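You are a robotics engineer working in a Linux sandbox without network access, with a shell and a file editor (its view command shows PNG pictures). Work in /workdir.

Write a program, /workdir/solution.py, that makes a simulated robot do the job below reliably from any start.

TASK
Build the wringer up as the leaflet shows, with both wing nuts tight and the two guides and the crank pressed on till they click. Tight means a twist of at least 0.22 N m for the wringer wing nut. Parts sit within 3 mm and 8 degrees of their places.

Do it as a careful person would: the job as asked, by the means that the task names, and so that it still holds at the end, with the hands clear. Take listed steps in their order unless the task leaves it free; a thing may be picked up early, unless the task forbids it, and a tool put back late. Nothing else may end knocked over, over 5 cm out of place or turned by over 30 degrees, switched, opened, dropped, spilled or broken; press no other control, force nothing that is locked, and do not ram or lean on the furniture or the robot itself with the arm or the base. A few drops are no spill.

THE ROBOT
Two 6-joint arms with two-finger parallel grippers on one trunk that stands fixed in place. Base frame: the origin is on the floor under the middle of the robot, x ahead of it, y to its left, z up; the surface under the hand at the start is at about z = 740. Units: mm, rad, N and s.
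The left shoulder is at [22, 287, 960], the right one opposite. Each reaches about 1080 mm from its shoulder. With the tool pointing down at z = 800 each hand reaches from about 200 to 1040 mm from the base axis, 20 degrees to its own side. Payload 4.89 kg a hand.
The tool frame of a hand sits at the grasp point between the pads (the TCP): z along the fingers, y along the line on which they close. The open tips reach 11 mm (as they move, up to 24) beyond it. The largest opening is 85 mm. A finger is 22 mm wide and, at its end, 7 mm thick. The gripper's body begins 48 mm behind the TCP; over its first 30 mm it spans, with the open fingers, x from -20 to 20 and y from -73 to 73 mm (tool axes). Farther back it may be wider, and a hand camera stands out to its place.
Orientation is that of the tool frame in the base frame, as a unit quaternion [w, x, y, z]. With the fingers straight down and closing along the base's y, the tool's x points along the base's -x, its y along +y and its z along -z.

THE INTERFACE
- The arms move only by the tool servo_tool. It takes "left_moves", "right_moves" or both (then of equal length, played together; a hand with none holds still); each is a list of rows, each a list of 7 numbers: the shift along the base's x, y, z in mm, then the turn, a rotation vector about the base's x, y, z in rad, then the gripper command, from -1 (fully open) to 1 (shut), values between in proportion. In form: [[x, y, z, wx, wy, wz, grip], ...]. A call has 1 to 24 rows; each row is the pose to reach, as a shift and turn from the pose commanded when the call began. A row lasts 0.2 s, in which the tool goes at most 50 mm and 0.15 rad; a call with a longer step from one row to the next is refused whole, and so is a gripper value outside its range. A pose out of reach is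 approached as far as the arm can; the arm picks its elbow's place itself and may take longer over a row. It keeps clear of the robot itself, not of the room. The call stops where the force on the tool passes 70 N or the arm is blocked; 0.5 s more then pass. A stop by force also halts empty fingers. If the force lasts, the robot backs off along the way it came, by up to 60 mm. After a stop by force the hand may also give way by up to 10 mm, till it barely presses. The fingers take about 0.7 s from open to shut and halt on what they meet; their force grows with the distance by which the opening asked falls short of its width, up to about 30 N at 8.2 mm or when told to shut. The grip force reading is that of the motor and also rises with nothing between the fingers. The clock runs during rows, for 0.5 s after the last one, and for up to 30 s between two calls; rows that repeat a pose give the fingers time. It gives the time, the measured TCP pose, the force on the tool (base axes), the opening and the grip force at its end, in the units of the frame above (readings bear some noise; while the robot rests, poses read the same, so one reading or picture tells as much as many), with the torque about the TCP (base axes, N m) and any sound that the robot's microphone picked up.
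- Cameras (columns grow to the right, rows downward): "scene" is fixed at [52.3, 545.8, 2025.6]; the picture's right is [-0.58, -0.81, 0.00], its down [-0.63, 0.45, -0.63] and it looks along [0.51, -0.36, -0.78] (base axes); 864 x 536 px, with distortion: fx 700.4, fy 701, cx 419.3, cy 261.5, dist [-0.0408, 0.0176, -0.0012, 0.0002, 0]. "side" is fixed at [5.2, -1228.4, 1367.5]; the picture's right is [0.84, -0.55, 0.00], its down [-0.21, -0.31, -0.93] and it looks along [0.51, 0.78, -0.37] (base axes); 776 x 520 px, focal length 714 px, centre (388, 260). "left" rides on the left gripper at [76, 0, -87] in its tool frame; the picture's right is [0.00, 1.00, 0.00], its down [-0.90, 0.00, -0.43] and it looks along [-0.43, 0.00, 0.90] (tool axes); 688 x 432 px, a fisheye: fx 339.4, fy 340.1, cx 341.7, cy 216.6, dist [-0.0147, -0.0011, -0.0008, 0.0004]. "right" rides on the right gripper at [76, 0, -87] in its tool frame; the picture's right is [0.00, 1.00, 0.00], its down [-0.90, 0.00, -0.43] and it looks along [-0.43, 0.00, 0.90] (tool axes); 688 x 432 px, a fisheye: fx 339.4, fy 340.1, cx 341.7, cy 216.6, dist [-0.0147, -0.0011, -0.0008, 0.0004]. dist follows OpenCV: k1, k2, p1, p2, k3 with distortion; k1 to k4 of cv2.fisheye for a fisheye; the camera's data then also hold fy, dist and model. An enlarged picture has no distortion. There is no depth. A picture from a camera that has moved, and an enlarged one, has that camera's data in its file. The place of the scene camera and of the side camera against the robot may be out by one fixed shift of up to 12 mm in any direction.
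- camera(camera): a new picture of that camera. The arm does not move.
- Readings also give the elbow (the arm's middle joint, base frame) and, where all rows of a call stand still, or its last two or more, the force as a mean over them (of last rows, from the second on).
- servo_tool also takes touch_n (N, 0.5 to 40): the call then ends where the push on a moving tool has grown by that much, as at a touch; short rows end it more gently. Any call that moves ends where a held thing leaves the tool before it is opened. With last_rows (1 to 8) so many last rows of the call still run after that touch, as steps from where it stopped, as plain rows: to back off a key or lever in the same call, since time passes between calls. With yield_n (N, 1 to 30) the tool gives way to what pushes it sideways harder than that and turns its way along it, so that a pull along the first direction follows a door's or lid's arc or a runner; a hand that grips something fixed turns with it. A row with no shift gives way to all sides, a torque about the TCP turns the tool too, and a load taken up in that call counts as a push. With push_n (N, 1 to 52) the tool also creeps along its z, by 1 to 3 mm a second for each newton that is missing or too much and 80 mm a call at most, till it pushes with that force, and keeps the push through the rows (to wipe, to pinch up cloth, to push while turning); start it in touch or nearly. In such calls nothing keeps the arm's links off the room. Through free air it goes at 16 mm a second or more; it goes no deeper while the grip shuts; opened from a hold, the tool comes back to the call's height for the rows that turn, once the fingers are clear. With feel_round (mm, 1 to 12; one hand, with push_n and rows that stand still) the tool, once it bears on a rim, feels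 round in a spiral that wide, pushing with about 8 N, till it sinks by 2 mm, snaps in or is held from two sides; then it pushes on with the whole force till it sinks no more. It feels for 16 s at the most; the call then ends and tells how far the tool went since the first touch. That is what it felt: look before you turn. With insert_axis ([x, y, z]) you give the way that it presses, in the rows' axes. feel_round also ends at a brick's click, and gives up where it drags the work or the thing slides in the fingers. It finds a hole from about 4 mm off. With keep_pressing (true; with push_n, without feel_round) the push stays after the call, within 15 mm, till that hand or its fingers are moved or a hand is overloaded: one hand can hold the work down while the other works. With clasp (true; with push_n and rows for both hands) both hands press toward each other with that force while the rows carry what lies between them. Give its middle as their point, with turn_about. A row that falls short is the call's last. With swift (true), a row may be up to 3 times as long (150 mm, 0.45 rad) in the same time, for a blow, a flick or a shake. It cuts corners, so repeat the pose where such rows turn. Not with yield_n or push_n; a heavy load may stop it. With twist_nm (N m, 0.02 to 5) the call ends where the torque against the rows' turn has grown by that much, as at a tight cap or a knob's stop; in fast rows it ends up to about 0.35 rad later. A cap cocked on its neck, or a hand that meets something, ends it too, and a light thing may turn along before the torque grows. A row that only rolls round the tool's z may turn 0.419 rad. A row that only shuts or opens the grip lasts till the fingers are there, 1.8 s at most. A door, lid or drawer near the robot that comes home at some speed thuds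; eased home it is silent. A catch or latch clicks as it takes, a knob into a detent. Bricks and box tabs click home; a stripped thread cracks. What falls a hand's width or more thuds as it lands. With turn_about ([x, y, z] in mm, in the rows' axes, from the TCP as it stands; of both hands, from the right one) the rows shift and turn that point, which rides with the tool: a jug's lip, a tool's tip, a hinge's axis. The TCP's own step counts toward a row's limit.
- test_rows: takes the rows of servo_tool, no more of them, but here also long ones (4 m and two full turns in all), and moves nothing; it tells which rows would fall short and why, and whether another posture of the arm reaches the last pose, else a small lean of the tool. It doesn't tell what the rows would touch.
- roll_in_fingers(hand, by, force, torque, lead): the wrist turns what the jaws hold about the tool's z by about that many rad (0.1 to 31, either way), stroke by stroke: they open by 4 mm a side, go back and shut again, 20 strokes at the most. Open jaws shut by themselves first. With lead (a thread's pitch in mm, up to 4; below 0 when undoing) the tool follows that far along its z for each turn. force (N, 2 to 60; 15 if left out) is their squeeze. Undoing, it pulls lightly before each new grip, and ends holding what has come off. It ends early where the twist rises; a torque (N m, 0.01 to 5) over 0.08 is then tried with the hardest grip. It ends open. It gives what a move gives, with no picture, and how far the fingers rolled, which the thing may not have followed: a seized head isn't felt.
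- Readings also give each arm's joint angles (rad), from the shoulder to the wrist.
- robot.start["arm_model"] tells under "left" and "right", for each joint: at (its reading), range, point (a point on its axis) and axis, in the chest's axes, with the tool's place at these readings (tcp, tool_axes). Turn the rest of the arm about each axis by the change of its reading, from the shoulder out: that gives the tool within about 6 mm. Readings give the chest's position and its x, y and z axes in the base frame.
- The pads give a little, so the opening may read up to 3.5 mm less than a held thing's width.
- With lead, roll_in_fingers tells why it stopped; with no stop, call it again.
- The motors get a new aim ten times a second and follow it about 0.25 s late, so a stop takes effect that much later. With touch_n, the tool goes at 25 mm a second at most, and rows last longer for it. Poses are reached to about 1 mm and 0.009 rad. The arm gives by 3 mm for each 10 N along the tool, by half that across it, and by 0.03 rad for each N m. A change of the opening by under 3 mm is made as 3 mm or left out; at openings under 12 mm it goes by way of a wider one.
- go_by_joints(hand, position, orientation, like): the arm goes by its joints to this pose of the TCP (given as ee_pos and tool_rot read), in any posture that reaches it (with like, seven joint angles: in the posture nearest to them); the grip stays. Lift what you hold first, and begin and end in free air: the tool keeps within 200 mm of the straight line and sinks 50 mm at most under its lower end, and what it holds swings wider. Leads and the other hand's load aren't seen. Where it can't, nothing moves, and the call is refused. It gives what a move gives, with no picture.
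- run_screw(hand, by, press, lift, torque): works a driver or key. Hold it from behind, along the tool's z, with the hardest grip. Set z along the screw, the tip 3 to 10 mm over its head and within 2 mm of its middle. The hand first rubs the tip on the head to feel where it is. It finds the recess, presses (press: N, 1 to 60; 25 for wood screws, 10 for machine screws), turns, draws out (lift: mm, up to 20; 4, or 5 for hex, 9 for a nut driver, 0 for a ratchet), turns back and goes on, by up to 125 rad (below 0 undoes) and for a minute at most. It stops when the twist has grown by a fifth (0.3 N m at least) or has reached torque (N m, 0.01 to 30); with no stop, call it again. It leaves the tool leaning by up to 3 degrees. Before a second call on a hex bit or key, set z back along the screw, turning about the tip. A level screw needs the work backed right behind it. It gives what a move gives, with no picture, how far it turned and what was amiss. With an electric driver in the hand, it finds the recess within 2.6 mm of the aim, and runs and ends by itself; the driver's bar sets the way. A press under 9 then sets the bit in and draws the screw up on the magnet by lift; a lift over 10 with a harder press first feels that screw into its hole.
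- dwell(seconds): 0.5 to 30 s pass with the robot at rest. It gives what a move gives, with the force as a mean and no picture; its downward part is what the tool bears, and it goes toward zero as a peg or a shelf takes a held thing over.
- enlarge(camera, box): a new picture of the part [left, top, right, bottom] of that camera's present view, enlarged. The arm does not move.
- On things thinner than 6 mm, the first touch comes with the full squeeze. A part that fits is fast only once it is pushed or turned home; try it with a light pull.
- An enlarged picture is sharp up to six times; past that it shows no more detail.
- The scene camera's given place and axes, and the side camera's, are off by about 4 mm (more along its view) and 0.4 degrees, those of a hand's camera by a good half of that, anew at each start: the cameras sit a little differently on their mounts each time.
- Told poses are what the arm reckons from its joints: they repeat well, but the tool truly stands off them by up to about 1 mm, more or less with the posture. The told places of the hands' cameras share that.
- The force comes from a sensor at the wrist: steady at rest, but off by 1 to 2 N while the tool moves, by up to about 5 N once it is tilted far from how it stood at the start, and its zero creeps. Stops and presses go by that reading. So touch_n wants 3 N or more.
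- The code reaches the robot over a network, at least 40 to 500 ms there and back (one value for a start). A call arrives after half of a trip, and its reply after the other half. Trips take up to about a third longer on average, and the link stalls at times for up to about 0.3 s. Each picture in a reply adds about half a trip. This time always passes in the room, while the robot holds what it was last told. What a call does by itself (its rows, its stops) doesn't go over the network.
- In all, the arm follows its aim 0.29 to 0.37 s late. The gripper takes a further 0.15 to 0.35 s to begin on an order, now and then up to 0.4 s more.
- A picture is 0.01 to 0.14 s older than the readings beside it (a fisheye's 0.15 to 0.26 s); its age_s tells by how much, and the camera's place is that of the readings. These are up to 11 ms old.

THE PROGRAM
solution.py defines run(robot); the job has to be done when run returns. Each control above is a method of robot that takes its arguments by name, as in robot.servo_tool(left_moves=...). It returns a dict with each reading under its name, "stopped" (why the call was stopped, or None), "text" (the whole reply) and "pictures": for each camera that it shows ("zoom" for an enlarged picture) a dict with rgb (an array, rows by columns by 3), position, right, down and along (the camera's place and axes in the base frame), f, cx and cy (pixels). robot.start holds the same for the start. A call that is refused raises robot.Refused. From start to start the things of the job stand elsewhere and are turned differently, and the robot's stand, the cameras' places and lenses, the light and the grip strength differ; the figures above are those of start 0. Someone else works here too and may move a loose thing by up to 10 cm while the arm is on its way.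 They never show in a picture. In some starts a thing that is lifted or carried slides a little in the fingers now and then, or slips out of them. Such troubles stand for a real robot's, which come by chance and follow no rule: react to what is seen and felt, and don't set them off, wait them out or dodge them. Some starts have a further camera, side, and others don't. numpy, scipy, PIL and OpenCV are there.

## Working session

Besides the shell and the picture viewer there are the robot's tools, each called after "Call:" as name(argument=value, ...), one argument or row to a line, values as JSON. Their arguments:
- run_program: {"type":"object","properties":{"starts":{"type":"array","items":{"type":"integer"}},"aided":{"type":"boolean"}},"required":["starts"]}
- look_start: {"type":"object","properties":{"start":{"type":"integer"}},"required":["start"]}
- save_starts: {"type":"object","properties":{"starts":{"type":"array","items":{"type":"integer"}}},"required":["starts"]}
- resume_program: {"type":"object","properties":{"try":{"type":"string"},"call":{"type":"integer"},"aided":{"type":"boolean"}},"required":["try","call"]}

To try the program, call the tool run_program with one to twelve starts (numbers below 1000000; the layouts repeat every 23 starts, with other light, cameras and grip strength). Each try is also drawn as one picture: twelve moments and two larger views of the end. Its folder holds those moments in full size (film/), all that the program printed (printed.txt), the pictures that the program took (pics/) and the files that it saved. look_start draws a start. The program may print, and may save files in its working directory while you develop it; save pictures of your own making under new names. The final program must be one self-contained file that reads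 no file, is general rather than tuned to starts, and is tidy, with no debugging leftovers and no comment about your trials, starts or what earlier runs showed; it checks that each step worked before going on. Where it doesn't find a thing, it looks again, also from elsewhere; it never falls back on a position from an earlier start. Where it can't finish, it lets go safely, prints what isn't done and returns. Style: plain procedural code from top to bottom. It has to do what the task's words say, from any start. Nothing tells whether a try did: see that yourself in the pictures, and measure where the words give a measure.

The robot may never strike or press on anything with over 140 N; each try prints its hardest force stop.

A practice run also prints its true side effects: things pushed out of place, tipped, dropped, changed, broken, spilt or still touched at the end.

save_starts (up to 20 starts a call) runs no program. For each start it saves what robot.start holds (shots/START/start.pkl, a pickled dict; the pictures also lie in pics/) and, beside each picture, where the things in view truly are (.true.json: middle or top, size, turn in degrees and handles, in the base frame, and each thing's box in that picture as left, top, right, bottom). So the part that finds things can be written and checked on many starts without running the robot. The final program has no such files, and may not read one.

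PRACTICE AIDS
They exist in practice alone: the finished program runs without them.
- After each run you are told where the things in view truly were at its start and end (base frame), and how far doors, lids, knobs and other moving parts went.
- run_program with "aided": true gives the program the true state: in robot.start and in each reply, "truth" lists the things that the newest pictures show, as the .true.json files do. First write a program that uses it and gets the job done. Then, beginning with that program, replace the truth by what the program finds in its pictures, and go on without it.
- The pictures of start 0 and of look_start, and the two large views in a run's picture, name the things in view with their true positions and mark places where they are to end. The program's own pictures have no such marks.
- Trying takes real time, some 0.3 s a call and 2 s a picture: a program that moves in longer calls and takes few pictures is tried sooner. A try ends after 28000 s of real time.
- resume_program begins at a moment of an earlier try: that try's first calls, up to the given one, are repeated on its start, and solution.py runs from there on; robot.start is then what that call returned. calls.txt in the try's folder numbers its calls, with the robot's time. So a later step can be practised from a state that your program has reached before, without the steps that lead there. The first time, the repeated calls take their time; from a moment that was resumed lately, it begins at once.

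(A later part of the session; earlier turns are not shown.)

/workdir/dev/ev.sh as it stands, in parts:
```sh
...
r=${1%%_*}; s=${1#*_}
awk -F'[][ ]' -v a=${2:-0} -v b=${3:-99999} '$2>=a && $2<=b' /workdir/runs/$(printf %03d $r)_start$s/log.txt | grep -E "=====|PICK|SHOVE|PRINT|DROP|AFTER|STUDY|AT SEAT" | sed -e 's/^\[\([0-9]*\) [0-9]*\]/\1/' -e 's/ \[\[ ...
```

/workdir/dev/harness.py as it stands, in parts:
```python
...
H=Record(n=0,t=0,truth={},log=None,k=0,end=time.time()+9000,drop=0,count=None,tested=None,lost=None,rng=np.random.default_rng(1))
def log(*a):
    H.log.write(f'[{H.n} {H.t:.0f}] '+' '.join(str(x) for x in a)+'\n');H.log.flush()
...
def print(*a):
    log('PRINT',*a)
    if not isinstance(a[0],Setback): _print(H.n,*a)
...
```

Call:
run_program(
  starts=[200,201,202,203,204,205,206,207,208,209,210,211],
  aided=true,
)

```text
start 200: the program ran to its end; ended at 2244 s after 878 calls; force stops 0; side effects: none; picture: runs/043_start200/film.png
truly, at the start (base frame, mm): drip trough middle [687.0, -96.0, 752.0], turned 122.0 degrees; forked axle block middle [862.0, -529.0, 768.0], turned -1.0 degrees; forked axle block middle [778.0, -358.0, 768.0], turned -159.0 degrees; cream driven roller middle [658.0, 166.0, 766.0], turned 180.0 degrees; red top roller middle [732.0, 180.0, 766.0], turned 0.0 degrees; pale pressure block middle [710.0, -426.0, 760.0], turned 95.0 degrees; pale pressure block middle [732.0, -562.0, 760.0], turned 121.0 degrees; steel coil spring middle [822.0, -635.0, 756.0], turned 155.0 degrees; steel coil spring middle [1053.0, -274.0, 756.0], turned -93.0 degrees; green top yoke middle [842.0, 170.0, 746.0], turned -104.0 degrees; beech feed board middle [973.0, -108.0, 746.0], turned 77.0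 degrees; wringer wing nut middle [661.0, -230.0, 748.0], turned -75.0 degrees; wringer wing nut middle [926.0, -257.0, 748.0], turned 105.0 degrees; black cloth guide middle [944.0, -549.0, 751.0], turned -67.0 degrees; black cloth guide middle [983.0, -366.0, 751.0], turned -29.0 degrees; wringer crank middle [879.0, -424.0, 753.0], turned 1.0 degrees
truly, at the end (base frame, mm): drip trough middle [850.0, -150.0, 764.0], turned -91.0 degrees; forked axle block middle [850.0, -32.0, 850.0], turned 90.0 degrees; forked axle block middle [1071.0, -97.0, 756.0], turned -180.0 degrees; cream driven roller middle [658.0, 166.0, 766.0], turned 180.0 degrees; red top roller middle [732.0, 180.0, 766.0], turned 0.0 degrees; pale pressure block middle [710.0, -426.0, 760.0], turned 95.0 degrees; pale pressure block middle [732.0, -562.0, 760.0], turned 121.0 degrees; steel coil spring middle [822.0, -635.0, 756.0], turned 155.0 degrees; steel coil spring middle [1053.0, -274.0, 756.0], turned -93.0 degrees; green top yoke middle [850.0, -150.0, 950.0], turned -90.0 degrees; beech feed board middle [794.0, -150.0, 844.0], turned 90.0 degrees; wringer wing nut middle [827.0, -31.0, 965.0], turned 89.0 degrees; wringer wing nut middle [873.0, -269.0, 965.0], turned 59.0 degrees; black cloth guide middle [794.0, -65.0, 867.0], turned 16.0 degrees; black cloth guide middle [794.0, -235.0, 867.0], turned 69.0 degrees; wringer crank middle [879.0, -424.0, 753.0], turned 1.0 degrees
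334 FAILED 2 axle block
878 real 2396 cpu 273

start 201: the program ran to its end; ended at 3527 s after 1474 calls; force stops 0; side effects: none; picture: runs/043_start201/film.png
truly, at the start (base frame, mm): drip trough middle [716.0, -162.0, 752.0], turned -78.0 degrees; forked axle block middle [980.0, -244.0, 768.0], turned -87.0 degrees; forked axle block middle [665.0, -414.0, 768.0], turned -159.0 degrees; cream driven roller middle [658.0, 216.0, 766.0], turned 180.0 degrees; red top roller middle [732.0, 230.0, 766.0], turned 0.0 degrees; pale pressure block middle [761.0, -469.0, 760.0], turned -83.0 degrees; pale pressure block middle [672.0, -331.0, 760.0], turned -178.0 degrees; steel coil spring middle [920.0, -218.0, 756.0], turned 59.0 degrees; steel coil spring middle [812.0, -380.0, 756.0], turned 5.0 degrees; green top yoke middle [878.0, 222.0, 746.0], turned -89.0 degrees; beech feed board middle [998.0, 267.0, 746.0], turned -107.0 degrees; wringer wing nut middle [940.0, -477.0, 748.0], turned 116.0 degrees; wringer wing nut middle [862.0, -521.0, 748.0], turned 107.0 degrees; black cloth guide middle [1036.0, -544.0, 751.0], turned 96.0 degrees; black cloth guide middle [886.0, -290.0, 751.0], turned -83.0 degrees; wringer crank middle [935.0, -385.0, 753.0], turned -1.0 degrees
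truly, at the end (base frame, mm): 
1000 FAILED 9 yoke
1474 real 4118 cpu 346

start 202: the program ran to its end; ended at 4535 s after 1674 calls; force stops 0; side effects: none; picture: runs/043_start202/film.png
truly, at the start (base frame, mm): drip trough middle [681.0, -46.0, 752.0], turned -70.0 degrees; forked axle block middle [718.0, -183.0, 768.0], turned 123.0 degrees; forked axle block middle [654.0, -483.0, 768.0], turned -74.0 degrees; cream driven roller middle [658.0, 366.0, 766.0], turned 180.0 degrees; red top roller middle [732.0, 380.0, 766.0], turned 0.0 degrees; pale pressure block middle [685.0, 171.0, 760.0], turned -84.0 degrees; pale pressure block middle [871.0, -150.0, 760.0], turned 114.0 degrees; steel coil spring middle [675.0, -406.0, 756.0], turned -16.0 degrees; steel coil spring middle [997.0, -285.0, 756.0], turned 171.0 degrees; green top yoke middle [815.0, 341.0, 746.0], turned -94.0 degrees; beech feed board middle [955.0, 417.0, 746.0], turned 124.0 degrees; wringer wing nut middle [739.0, -327.0, 748.0], turned 24.0 degrees; wringer wing nut middle [713.0, -246.0, 748.0], turned -159.0 degrees; black cloth guide middle [800.0, -287.0, 751.0], turned 132.0 degrees; black cloth guide middle [800.0, -372.0, 751.0], turned 56.0 degrees; wringer crank middle [978.0, -190.0, 753.0], turned -21.0 degrees
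truly, at the end (base frame, mm): drip trough middle [850.0, 49.0, 764.0], turned 90.0 degrees; forked axle block middle [850.0, 170.0, 849.0], turned 90.0 degrees; forked axle block middle [850.0, -68.0, 849.0], turned -90.0 degrees; cream driven roller middle [850.0, 38.0, 835.0], turned -180.0 degrees; red top roller middle [850.0, 52.0, 875.0], turned -180.0 degrees; pale pressure block middle [850.0, 169.0, 901.0], turned 90.0 degrees; pale pressure block middle [850.0, -69.0, 901.0], turned 90.0 degrees; steel coil spring middle [849.0, 169.0, 926.0], turned 35.0 degrees; steel coil spring middle [849.0, -68.0, 926.0], turned 37.0 degrees; green top yoke middle [849.0, 51.0, 950.0], turned 90.0 degrees; beech feed board middle [794.0, 50.0, 844.0], turned 90.0 degrees; wringer wing nut middle [850.0, 66.0, 763.0], turned -85.0 degrees; wringer wing nut middle [827.0, 169.0, 965.0], turned 67.0 degrees; black cloth guide middle [794.0, -35.0, 867.0], turned 50.0 degrees; black cloth guide middle [794.0, 135.0, 867.0], turned -123.0 degrees; wringer crank middle [850.0, -134.0, 802.0], turned 179.0 degrees
936 FAILED 11 wing nut
1674 real 4152 cpu 351

start 203: the program ran to its end; ended at 4067 s after 1491 calls; force stops 0; side effects: none; picture: runs/043_start203/film.png
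truly, at the start (base frame, mm): drip trough middle [674.0, -29.0, 752.0], turned 35.0 degrees; forked axle block middle [1008.0, -246.0, 768.0], turned -95.0 degrees; forked axle block middle [702.0, -402.0, 768.0], turned 38.0 degrees; cream driven roller middle [658.0, 216.0, 766.0], turned 180.0 degrees; red top roller middle [732.0, 230.0, 766.0], turned 0.0 degrees; pale pressure block middle [701.0, -266.0, 760.0], turned -155.0 degrees; pale pressure block middle [1045.0, -436.0, 760.0], turned -54.0 degrees; steel coil spring middle [635.0, -246.0, 756.0], turned 32.0 degrees; steel coil spring middle [642.0, -297.0, 756.0], turned 53.0 degrees; green top yoke middle [866.0, 307.0, 746.0], turned -77.0 degrees; beech feed board middle [1013.0, -111.0, 746.0], turned -129.0 degrees; wringer wing nut middle [639.0, -346.0, 748.0], turned -40.0 degrees; wringer wing nut middle [668.0, -146.0, 748.0], turned 84.0 degrees; black cloth guide middle [915.0, -292.0, 751.0], turned 61.0 degrees; black cloth guide middle [834.0, -426.0, 751.0], turned -134.0 degrees; wringer crank middle [824.0, -307.0, 753.0], turned -10.0 degrees
truly, at the end (base frame, mm): drip trough middle [850.0, -100.0, 764.0], turned -90.0 degrees; forked axle block middle [849.0, -220.0, 850.0], turned -90.0 degrees; forked axle block middle [850.0, 19.0, 849.0], turned -90.0 degrees; cream driven roller middle [791.0, -116.0, 819.0], turned 60.0 degrees; red top roller middle [732.0, 230.0, 766.0], turned 0.0 degrees; pale pressure block middle [701.0, -266.0, 760.0], turned -155.0 degrees; pale pressure block middle [1045.0, -436.0, 760.0], turned -54.0 degrees; steel coil spring middle [635.0, -246.0, 756.0], turned 32.0 degrees; steel coil spring middle [642.0, -297.0, 756.0], turned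 53.0 degrees; green top yoke middle [849.0, -100.0, 950.0], turned -90.0 degrees; beech feed board middle [752.0, -88.0, 835.0], turned -120.0 degrees; wringer wing nut middle [873.0, -219.0, 965.0], turned -125.0 degrees; wringer wing nut middle [827.0, 19.0, 965.0], turned 36.0 degrees; black cloth guide middle [915.0, -292.0, 751.0], turned 61.0 degrees; black cloth guide middle [834.0, -426.0, 751.0], turned -134.0 degrees; wringer crank middle [824.0, -307.0, 753.0], turned -10.0 degrees
791 FAILED 3 cream roller
1489 FAILED 12 feed board
1491 real 4667 cpu 928

start 204: the program ran to its end; ended at 3890 s after 1326 calls; force stops 0; side effects: wringer upper on the floor; picture: runs/043_start204/film.png
truly, at the start (base frame, mm): drip trough middle [623.0, -69.0, 752.0], turned -82.0 degrees; forked axle block middle [810.0, -322.0, 768.0], turned -110.0 degrees; forked axle block middle [677.0, -319.0, 768.0], turned 11.0 degrees; cream driven roller middle [658.0, 216.0, 766.0], turned 180.0 degrees; red top roller middle [732.0, 230.0, 766.0], turned 0.0 degrees; pale pressure block middle [745.0, -60.0, 760.0], turned -19.0 degrees; pale pressure block middle [718.0, -469.0, 760.0], turned -49.0 degrees; steel coil spring middle [714.0, -563.0, 756.0], turned -107.0 degrees; steel coil spring middle [1082.0, -171.0, 756.0], turned 142.0 degrees; green top yoke middle [828.0, 197.0, 746.0], turned -89.0 degrees; beech feed board middle [953.0, 214.0, 746.0], turned 60.0 degrees; wringer wing nut middle [742.0, -275.0, 748.0], turned -169.0 degrees; wringer wing nut middle [847.0, -399.0, 748.0], turned -132.0 degrees; black cloth guide middle [723.0, -178.0, 751.0], turned -117.0 degrees; black cloth guide middle [933.0, -420.0,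 751.0], turned -116.0 degrees; wringer crank middle [1040.0, -346.0, 753.0], turned 3.0 degrees
truly, at the end (base frame, mm): drip trough middle [850.0, -99.0, 764.0], turned -90.0 degrees; forked axle block middle [850.0, 20.0, 850.0], turned -90.0 degrees; forked axle block middle [850.0, -219.0, 850.0], turned 90.0 degrees; cream driven roller middle [851.0, -112.0, 835.0], turned 180.0 degrees; red top roller middle [416.0, 224.0, 20.0], turned -151.0 degrees; pale pressure block middle [755.0, -77.0, 760.0], turned -7.0 degrees; pale pressure block middle [718.0, -469.0, 760.0], turned -49.0 degrees; steel coil spring middle [714.0, -563.0, 756.0], turned -107.0 degrees; steel coil spring middle [908.0, -326.0, 756.0], turned 128.0 degrees; green top yoke middle [849.0, -99.0, 950.0], turned -90.0 degrees; beech feed board middle [794.0, -100.0, 844.0], turned -90.0 degrees; wringer wing nut middle [792.0, -200.0, 759.0], turned 6.0 degrees; wringer wing nut middle [827.0, 19.0, 965.0], turned -155.0 degrees; black cloth guide middle [794.0, -185.0, 867.0], turned 122.0 degrees; black cloth guide middle [794.0, -15.0, 867.0], turned -44.0 degrees; wringer crank middle [850.0, -284.0, 802.0], turned 180.0 degrees
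306 FAILED 4 red roller
573 FAILED 11 wing nut
1326 real 4190 cpu 804

start 205: the program ran to its end; ended at 2436 s after 1030 calls; force stops 0; side effects: none; picture: runs/043_start205/film.png
truly, at the start (base frame, mm): drip trough middle [682.0, -91.0, 752.0], turned 62.0 degrees; forked axle block middle [729.0, -522.0, 768.0], turned 31.0 degrees; forked axle block middle [691.0, -346.0, 768.0], turned -169.0 degrees; cream driven roller middle [658.0, 216.0, 766.0], turned 180.0 degrees; red top roller middle [732.0, 230.0, 766.0], turned 0.0 degrees; pale pressure block middle [626.0, -543.0, 760.0], turned 3.0 degrees; pale pressure block middle [811.0, -598.0, 760.0], turned -9.0 degrees; steel coil spring middle [656.0, -464.0, 756.0], turned -98.0 degrees; steel coil spring middle [933.0, -303.0, 756.0], turned 164.0 degrees; green top yoke middle [888.0, 178.0, 746.0], turned -91.0 degrees; beech feed board middle [981.0, 257.0, 746.0], turned 100.0 degrees; wringer wing nut middle [634.0, -405.0, 748.0], turned 142.0 degrees; wringer wing nut middle [813.0, -317.0, 748.0], turned 125.0 degrees; black cloth guide middle [765.0, -248.0, 751.0], turned 113.0 degrees; black cloth guide middle [791.0, -394.0, 751.0], turned -24.0 degrees; wringer crank middle [918.0, -403.0, 753.0], turned 5.0 degrees
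truly, at the end (base frame, mm): drip trough middle [850.0, -100.0, 764.0], turned 90.0 degrees; forked axle block middle [850.0, -218.0, 849.0], turned -90.0 degrees; forked axle block middle [850.0, 20.0, 849.0], turned -90.0 degrees; cream driven roller middle [851.0, -112.0, 835.0], turned 180.0 degrees; red top roller middle [850.0, -99.0, 875.0], turned 0.0 degrees; pale pressure block middle [850.0, 19.0, 901.0], turned 90.0 degrees; pale pressure block middle [849.0, -219.0, 901.0], turned 90.0 degrees; steel coil spring middle [849.0, -219.0, 926.0], turned -128.0 degrees; steel coil spring middle [851.0, 19.0, 926.0], turned 167.0 degrees; green top yoke middle [850.0, -100.0, 950.0], turned -90.0 degrees; beech feed board middle [794.0, -99.0, 844.0], turned 90.0 degrees; wringer wing nut middle [827.0, 19.0, 965.0], turned -156.0 degrees; wringer wing nut middle [873.0, -219.0, 965.0], turned -122.0 degrees; black cloth guide middle [794.0, -185.0, 867.0], turned -170.0 degrees; black cloth guide middle [794.0, -15.0, 867.0], turned -126.0 degrees; wringer crank middle [850.0, -284.0, 802.0], turned 7.0 degrees
1030 real 2782 cpu 202

start 206: the program ran to its end; ended at 2736 s after 1194 calls; force stops 0; side effects: wringer guide0 on the floor; picture: runs/043_start206/film.png
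truly, at the start (base frame, mm): drip trough middle [697.0, -1.0, 752.0], turned -85.0 degrees; forked axle block middle [767.0, -254.0, 768.0], turned 86.0 degrees; forked axle block middle [618.0, -365.0, 768.0], turned -152.0 degrees; cream driven roller middle [658.0, 266.0, 766.0], turned 180.0 degrees; red top roller middle [732.0, 280.0, 766.0], turned 0.0 degrees; pale pressure block middle [743.0, -557.0, 760.0], turned -120.0 degrees; pale pressure block middle [678.0, -243.0, 760.0], turned -17.0 degrees; steel coil spring middle [765.0, -183.0, 756.0], turned -46.0 degrees; steel coil spring middle [688.0, -434.0, 756.0], turned -69.0 degrees; green top yoke middle [848.0, 367.0, 746.0], turned -80.0 degrees; beech feed board middle [1040.0, -118.0, 746.0], turned 99.0 degrees; wringer wing nut middle [748.0, -322.0, 748.0], turned -20.0 degrees; wringer wing nut middle [700.0, -386.0, 748.0], turned 147.0 degrees; black cloth guide middle [689.0, -334.0, 751.0], turned -95.0 degrees; black cloth guide middle [809.0, -384.0, 751.0], turned 44.0 degrees; wringer crank middle [899.0, -350.0, 753.0], turned -13.0 degrees
truly, at the end (base frame, mm): drip trough middle [850.0, -50.0, 764.0], turned -90.0 degrees; forked axle block middle [850.0, -169.0, 849.0], turned 90.0 degrees; forked axle block middle [850.0, 70.0, 849.0], turned -90.0 degrees; cream driven roller middle [850.0, -62.0, 835.0], turned 180.0 degrees; red top roller middle [851.0, -50.0, 875.0], turned -180.0 degrees; pale pressure block middle [850.0, 69.0, 901.0], turned -90.0 degrees; pale pressure block middle [850.0, -169.0, 901.0], turned -90.0 degrees; steel coil spring middle [848.0, 69.0, 926.0], turned -54.0 degrees; steel coil spring middle [848.0, -169.0, 926.0], turned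 -157.0 degrees; green top yoke middle [850.0, -49.0, 950.0], turned -90.0 degrees; beech feed board middle [794.0, -50.0, 844.0], turned 90.0 degrees; wringer wing nut middle [827.0, 69.0, 965.0], turned 74.0 degrees; wringer wing nut middle [873.0, -169.0, 965.0], turned -146.0 degrees; black cloth guide middle [828.0, -255.0, 11.0], turned 49.0 degrees; black cloth guide middle [794.0, 35.0, 867.0], turned 67.0 degrees; wringer crank middle [850.0, -234.0, 802.0], turned 178.0 degrees
1040 FAILED 14 guide
1194 real 2970 cpu 257

start 207: the program ran to its end; ended at 2716 s after 1145 calls; force stops 0; side effects: wringer fork1 on the floor; picture: runs/043_start207/film.png
truly, at the start (base frame, mm): drip trough middle [661.0, -141.0, 752.0], turned -128.0 degrees; forked axle block middle [623.0, -443.0, 768.0], turned -36.0 degrees; forked axle block middle [736.0, -375.0, 768.0], turned -90.0 degrees; cream driven roller middle [658.0, 216.0, 766.0], turned 180.0 degrees; red top roller middle [732.0, 230.0, 766.0], turned 0.0 degrees; pale pressure block middle [650.0, -588.0, 760.0], turned 0.0 degrees; pale pressure block middle [640.0, -296.0, 760.0], turned 146.0 degrees; steel coil spring middle [838.0, -505.0, 756.0], turned -66.0 degrees; steel coil spring middle [736.0, -609.0, 756.0], turned 119.0 degrees; green top yoke middle [855.0, 189.0, 746.0], turned -100.0 degrees; beech feed board middle [973.0, 87.0, 746.0], turned -90.0 degrees; wringer wing nut middle [721.0, -486.0, 748.0], turned -129.0 degrees; wringer wing nut middle [704.0, -268.0, 748.0], turned 29.0 degrees; black cloth guide middle [1088.0, -178.0, 751.0], turned 150.0 degrees; black cloth guide middle [871.0, -576.0, 751.0], turned 166.0 degrees; wringer crank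 middle [836.0, -311.0, 753.0], turned 17.0 degrees
truly, at the end (base frame, mm): drip trough middle [849.0, -100.0, 764.0], turned -90.0 degrees; forked axle block middle [644.0, -409.0, 769.0], turned -42.0 degrees; forked axle block middle [807.0, 244.0, 16.0], turned -94.0 degrees; cream driven roller middle [658.0, 216.0, 766.0], turned 180.0 degrees; red top roller middle [732.0, 230.0, 766.0], turned 0.0 degrees; pale pressure block middle [650.0, -588.0, 760.0], turned 0.0 degrees; pale pressure block middle [640.0, -296.0, 760.0], turned 146.0 degrees; steel coil spring middle [838.0, -505.0, 756.0], turned -66.0 degrees; steel coil spring middle [736.0, -609.0, 756.0], turned 119.0 degrees; green top yoke middle [693.0, -69.0, 746.0], turned -106.0 degrees; beech feed board middle [794.0, -100.0, 844.0], turned 90.0 degrees; wringer wing nut middle [721.0, -486.0, 748.0], turned -129.0 degrees; wringer wing nut middle [704.0, -268.0, 748.0], turned 29.0 degrees; black cloth guide middle [794.0, -185.0, 867.0], turned -111.0 degrees; black cloth guide middle [794.0, -15.0, 867.0], turned -120.0 degrees; wringer crank middle [836.0, -311.0, 753.0], turned 17.0 degrees
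208 FAILED 1 axle block
208 FAILED 2 axle block
904 FAILED 9 yoke
1145 real 3108 cpu 372

start 208: the program ran to its end; ended at 2663 s after 1006 calls; force stops 0; side effects: none; picture: runs/043_start208/film.png
truly, at the start (base frame, mm): drip trough middle [674.0, 11.0, 752.0], turned -7.0 degrees; forked axle block middle [753.0, -448.0, 768.0], turned 4.0 degrees; forked axle block middle [703.0, -170.0, 768.0], turned -85.0 degrees; cream driven roller middle [658.0, 216.0, 766.0], turned 180.0 degrees; red top roller middle [732.0, 230.0, 766.0], turned 0.0 degrees; pale pressure block middle [831.0, -606.0, 760.0], turned 78.0 degrees; pale pressure block middle [1023.0, -309.0, 760.0], turned 77.0 degrees; steel coil spring middle [1052.0, -249.0, 756.0], turned 75.0 degrees; steel coil spring middle [780.0, -522.0, 756.0], turned 11.0 degrees; green top yoke middle [909.0, 248.0, 746.0], turned 25.0 degrees; beech feed board middle [979.0, 39.0, 746.0], turned -80.0 degrees; wringer wing nut middle [946.0, -226.0, 748.0], turned 179.0 degrees; wringer wing nut middle [703.0, -235.0, 748.0], turned -5.0 degrees; black cloth guide middle [849.0, -277.0, 751.0], turned 78.0 degrees; black cloth guide middle [709.0, -549.0, 751.0], turned 5.0 degrees; wringer crank middle [855.0, -442.0, 753.0], turned -6.0 degrees
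truly, at the end (base frame, mm): drip trough middle [850.0, -100.0, 764.0], turned 90.0 degrees; forked axle block middle [850.0, -219.0, 849.0], turned 90.0 degrees; forked axle block middle [850.0, 20.0, 849.0], turned -90.0 degrees; cream driven roller middle [851.0, -112.0, 835.0], turned -180.0 degrees; red top roller middle [850.0, -99.0, 875.0], turned 0.0 degrees; pale pressure block middle [850.0, 19.0, 901.0], turned 90.0 degrees; pale pressure block middle [850.0, -219.0, 901.0], turned 90.0 degrees; steel coil spring middle [1269.0, -456.0, 749.0], turned 78.0 degrees; steel coil spring middle [849.0, 19.0, 926.0], turned 24.0 degrees; green top yoke middle [851.0, -99.0, 950.0], turned -90.0 degrees; beech feed board middle [794.0, -99.0, 844.0], turned -90.0 degrees; wringer wing nut middle [873.0, -219.0, 965.0], turned -123.0 degrees; wringer wing nut middle [827.0, 19.0, 965.0], turned 36.0 degrees; black cloth guide middle [794.0, -185.0, 867.0], turned 85.0 degrees; black cloth guide middle [794.0, -15.0, 867.0], turned -159.0 degrees; wringer crank middle [851.0, -284.0, 802.0], turned 1.0 degrees
384 FAILED 8 spring
1006 real 2845 cpu 202

start 209: the program ran to its end; ended at 2734 s after 1085 calls; force stops 0; side effects: wringer upper on the floor; picture: runs/043_start209/film.png
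truly, at the start (base frame, mm): drip trough middle [684.0, 78.0, 752.0], turned 38.0 degrees; forked axle block middle [719.0, -336.0, 768.0], turned -113.0 degrees; forked axle block middle [735.0, -487.0, 768.0], turned 105.0 degrees; cream driven roller middle [658.0, 316.0, 766.0], turned 180.0 degrees; red top roller middle [732.0, 330.0, 766.0], turned 0.0 degrees; pale pressure block middle [964.0, -488.0, 760.0], turned -32.0 degrees; pale pressure block middle [751.0, -113.0, 760.0], turned 13.0 degrees; steel coil spring middle [689.0, -255.0, 756.0], turned -175.0 degrees; steel coil spring middle [780.0, -239.0, 756.0], turned -78.0 degrees; green top yoke middle [884.0, 406.0, 746.0], turned 110.0 degrees; beech feed board middle [1030.0, 88.0, 746.0], turned -161.0 degrees; wringer wing nut middle [938.0, -344.0, 748.0], turned -109.0 degrees; wringer wing nut middle [621.0, -186.0, 748.0], turned 158.0 degrees; black cloth guide middle [1019.0, -159.0, 751.0], turned -110.0 degrees; black cloth guide middle [896.0, -330.0, 751.0], turned -94.0 degrees; wringer crank middle [875.0, -203.0, 753.0], turned 16.0 degrees
truly, at the end (base frame, mm): drip trough middle [850.0, 0.0, 764.0], turned 90.0 degrees; forked axle block middle [850.0, 120.0, 849.0], turned -90.0 degrees; forked axle block middle [850.0, -119.0, 849.0], turned -90.0 degrees; cream driven roller middle [850.0, -12.0, 835.0], turned -180.0 degrees; red top roller middle [151.0, -750.0, 20.0], turned 164.0 degrees; pale pressure block middle [964.0, -488.0, 760.0], turned -32.0 degrees; pale pressure block middle [763.0, -176.0, 760.0], turned 6.0 degrees; steel coil spring middle [689.0, -255.0, 756.0], turned -175.0 degrees; steel coil spring middle [776.0, -242.0, 756.0], turned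 -55.0 degrees; green top yoke middle [850.0, -1.0, 950.0], turned 90.0 degrees; beech feed board middle [794.0, 0.0, 844.0], turned 90.0 degrees; wringer wing nut middle [873.0, -119.0, 965.0], turned -170.0 degrees; wringer wing nut middle [827.0, 119.0, 965.0], turned 67.0 degrees; black cloth guide middle [794.0, -85.0, 867.0], turned -100.0 degrees; black cloth guide middle [794.0, 85.0, 867.0], turned 86.0 degrees; wringer crank middle [851.0, -185.0, 802.0], turned 1.0 degrees
410 FAILED 4 red roller
1085 real 2922 cpu 258

start 210: the program ran to its end; ended at 3094 s after 1338 calls; force stops 0; side effects: none; picture: runs/043_start210/film.png
truly, at the start (base frame, mm): drip trough middle [690.0, -140.0, 752.0], turned -69.0 degrees; forked axle block middle [825.0, -326.0, 768.0], turned 150.0 degrees; forked axle block middle [906.0, -673.0, 768.0], turned 38.0 degrees; cream driven roller middle [658.0, 166.0, 766.0], turned 180.0 degrees; red top roller middle [732.0, 180.0, 766.0], turned 0.0 degrees; pale pressure block middle [983.0, -239.0, 760.0], turned -117.0 degrees; pale pressure block middle [681.0, -664.0, 760.0], turned 101.0 degrees; steel coil spring middle [638.0, -390.0, 756.0], turned -144.0 degrees; steel coil spring middle [794.0, -470.0, 756.0], turned -71.0 degrees; green top yoke middle [812.0, 185.0, 746.0], turned -87.0 degrees; beech feed board middle [933.0, 216.0, 746.0], turned -105.0 degrees; wringer wing nut middle [957.0, -129.0, 748.0], turned -111.0 degrees; wringer wing nut middle [689.0, -499.0, 748.0], turned 105.0 degrees; black cloth guide middle [843.0, -583.0, 751.0], turned 95.0 degrees; black cloth guide middle [632.0, -599.0, 751.0], turned 41.0 degrees; wringer crank middle [984.0, -455.0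, 753.0], turned 1.0 degrees
truly, at the end (base frame, mm): drip trough middle [850.0, -150.0, 764.0], turned 90.0 degrees; forked axle block middle [850.0, -30.0, 849.0], turned 90.0 degrees; forked axle block middle [850.0, -268.0, 849.0], turned 90.0 degrees; cream driven roller middle [851.0, -162.0, 835.0], turned -180.0 degrees; red top roller middle [851.0, -148.0, 875.0], turned 0.0 degrees; pale pressure block middle [850.0, -30.0, 901.0], turned -90.0 degrees; pale pressure block middle [850.0, -269.0, 901.0], turned -90.0 degrees; steel coil spring middle [849.0, -269.0, 926.0], turned 82.0 degrees; steel coil spring middle [848.0, -30.0, 926.0], turned -70.0 degrees; green top yoke middle [850.0, -149.0, 950.0], turned -90.0 degrees; beech feed board middle [794.0, -150.0, 844.0], turned 90.0 degrees; wringer wing nut middle [873.0, -269.0, 965.0], turned 35.0 degrees; wringer wing nut middle [827.0, -31.0, 965.0], turned 102.0 degrees; black cloth guide middle [794.0, -235.0, 867.0], turned -138.0 degrees; black cloth guide middle [794.0, -65.0, 867.0], turned -44.0 degrees; wringer crank middle [850.0, -334.0, 802.0], turned 179.0 degrees
1338 real 3603 cpu 484

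start 211: the program ran to its end; ended at 3844 s after 1488 calls; force stops 0; side effects: none; picture: runs/043_start211/film.png
truly, at the start (base frame, mm): drip trough middle [676.0, 49.0, 752.0], turned -92.0 degrees; forked axle block middle [739.0, -197.0, 768.0], turned -146.0 degrees; forked axle block middle [771.0, -355.0, 768.0], turned 157.0 degrees; cream driven roller middle [658.0, 366.0, 766.0], turned 180.0 degrees; red top roller middle [732.0, 380.0, 766.0], turned 0.0 degrees; pale pressure block middle [748.0, 14.0, 760.0], turned 174.0 degrees; pale pressure block middle [648.0, -85.0, 760.0], turned -88.0 degrees; steel coil spring middle [740.0, -261.0, 756.0], turned 49.0 degrees; steel coil spring middle [864.0, -349.0, 756.0], turned -95.0 degrees; green top yoke middle [834.0, 342.0, 746.0], turned -91.0 degrees; beech feed board middle [944.0, 320.0, 746.0], turned 75.0 degrees; wringer wing nut middle [822.0, -117.0, 748.0], turned 118.0 degrees; wringer wing nut middle [914.0, -154.0, 748.0], turned -63.0 degrees; black cloth guide middle [903.0, -422.0, 751.0], turned 120.0 degrees; black cloth guide middle [980.0, -341.0, 751.0], turned 148.0 degrees; wringer crank middle [1018.0, -130.0, 753.0], turned 12.0 degrees
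truly, at the end (base frame, mm): drip trough middle [850.0, 50.0, 764.0], turned 90.0 degrees; forked axle block middle [850.0, -69.0, 849.0], turned -90.0 degrees; forked axle block middle [850.0, 170.0, 849.0], turned 90.0 degrees; cream driven roller middle [850.0, 38.0, 835.0], turned -180.0 degrees; red top roller middle [851.0, 52.0, 875.0], turned 0.0 degrees; pale pressure block middle [850.0, -69.0, 901.0], turned -90.0 degrees; pale pressure block middle [850.0, 169.0, 901.0], turned -90.0 degrees; steel coil spring middle [849.0, -69.0, 926.0], turned 172.0 degrees; steel coil spring middle [848.0, 170.0, 926.0], turned -38.0 degrees; green top yoke middle [850.0, 51.0, 950.0], turned 90.0 degrees; beech feed board middle [794.0, 50.0, 844.0], turned -90.0 degrees; wringer wing nut middle [873.0, -69.0, 965.0], turned 16.0 degrees; wringer wing nut middle [827.0, 169.0, 965.0], turned -176.0 degrees; black cloth guide middle [794.0, -35.0, 867.0], turned 38.0 degrees; black cloth guide middle [794.0, 135.0, 867.0], turned -36.0 degrees; wringer crank middle [850.0, -134.0, 802.0], turned 180.0 degrees
1488 real 3836 cpu 297
```

```bash
cd /workdir/dev
cat > drops.py <<'E'
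# drops.py RUN [all]: drops and where they ended
import glob,re,sys,collections
N=collections.Counter();H=[]
for d in sorted(glob.glob(f'/workdir/runs/{int(sys.argv[1]):03d}_start*')):
    L=open(d+'/log.txt').read().split('\n');last=None
    for l in L:
        m=re.match(r'\[(\d+) \d+\] DROP (.*?) (\[.*?\]) h (-?\d+) v (.*)',l)
        if m: last=m;N[m[2]]+=1;H.append(int(m[4]))
        if 'FAILED' in l and last: print(d[-3:],l.split('PRINT')[1],'| drop at',last[1],last[2],re.sub(r'[. ]+',' ',last[3]),'h',last[4],re.sub(r'[. ]+',' ',last[5]))
print(sum(N.values()),dict(N),'high',sum(h>170 for h in H),'mid',sum(75<h<=170 for h in H))
E
python3 drops.py 43
```

```text
200  FAILED 2 axle block | drop at 263 axle block [ 807 -456 ] h 20 [-89 122 0 ]
201  FAILED 9 yoke | drop at 552 yoke [ 743 -179 ] h 239 [ 6 -40 92 ]
202  FAILED 11 wing nut | drop at 677 wing nut [806 163 ] h 245 [60 19 0 ]
203  FAILED 3 cream roller | drop at 404 cream roller [ 841 -111 ] h 232 [ 44 -9 -62 ]
203  FAILED 12 feed board | drop at 1301 feed board [ 758 -537 ] h 20 [ 33 -54 0 ]
204  FAILED 4 red roller | drop at 254 red roller [753 -58 ] h 190 [ 48 -21 146 ]
204  FAILED 11 wing nut | drop at 490 guide [ 770 -345 ] h 21 [-0 0 0 ]
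206  FAILED 14 guide | drop at 952 guide [ 704 -324 ] h 20 [7 1 3 ]
207  FAILED 1 axle block | drop at 207 axle block [ 653 -426 ] h 20 [95 56 1 ]
207  FAILED 2 axle block | drop at 207 axle block [ 653 -426 ] h 20 [95 56 1 ]
207  FAILED 9 yoke | drop at 609 yoke [713 -81 ] h 132 [ -31 -4 -141 ]
208  FAILED 8 spring | drop at 352 spring [ 856 -258 ] h 220 [-13 87 0 ]
209  FAILED 4 red roller | drop at 366 red roller [743 48 ] h 245 [ 42 -18 -5 ]
159 {'wing nut': 21, 'trough': 7, 'axle block': 22, 'yoke': 10, 'guide': 30, 'red roller': 8, 'pressure block': 13, 'spring': 14, 'crank': 16, 'feed board': 13, 'cream roller': 5} high 23 mid 29
```

```bash
cd /workdir; ls; ls dev dev/src bak; wc -l dev/src/*
```

```text
bak
dev
mont.py
pics
runs
shots
solution.py
start0
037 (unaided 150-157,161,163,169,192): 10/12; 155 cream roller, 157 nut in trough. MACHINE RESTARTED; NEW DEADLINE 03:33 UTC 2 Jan
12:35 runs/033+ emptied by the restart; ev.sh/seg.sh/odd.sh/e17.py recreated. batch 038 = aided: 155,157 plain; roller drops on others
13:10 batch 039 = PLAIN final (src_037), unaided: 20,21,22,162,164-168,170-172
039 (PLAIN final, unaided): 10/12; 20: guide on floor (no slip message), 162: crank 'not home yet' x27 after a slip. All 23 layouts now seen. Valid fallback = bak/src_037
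bak:
src_037
src_041b

dev:
_p.py
c1.py
c2.py
c3.py
c4.py
c5.py
cal.pkl
cal2.pkl
col.pkl
d2.py
dims.py
drops.py
dry.py
e1.py
e10.py
e11.py
e12.py
e13.py
e14.py
e15.py
e16.py
e17.py
e18.py
e2.py
e3.py
e4.py
e5.py
e6.py
e7.py
e8.py
e9.py
ed.py
ev.sh
f1.py
f2.py
f3.py
f4.py
fitdims.py
geo.py
harness.py
k1.py
lay.py
lay2.py
lg.sh
lib0.py
mk.py
mk.sh
mkstate.py
odd.sh
p1.py
p10.py
p11.py
p12.py
p14.py
p2.py
p3.py
p4.py
p5.py
p6.py
p7.py
p8.py
p9.py
pp.py
seg.sh
slides.py
src
t1.py
t10.py
t11.py
t12.py
t13.py
t14.py
t15.py
t16.py
t17.py
t18.py
t19.py
t2.py
t20.py
t21.py
t3.py
t4.py
t5.py
t6.py
t7.py
t8.py
t9.py
tl.py
tri.py
tries.py
vv.py

dev/src:
01_head.py
02_shapes.py
03_reach.py
04_vision.py
05_moves.py
06_survey.py
07_plan.py
08_handle.py
09_fit.py
10_run.py
    73 dev/src/01_head.py
   213 dev/src/02_shapes.py
   143 dev/src/03_reach.py
   408 dev/src/04_vision.py
   183 dev/src/05_moves.py
   261 dev/src/06_survey.py
   462 dev/src/07_plan.py
   155 dev/src/08_handle.py
   198 dev/src/09_fit.py
   152 dev/src/10_run.py
  2248 total
```

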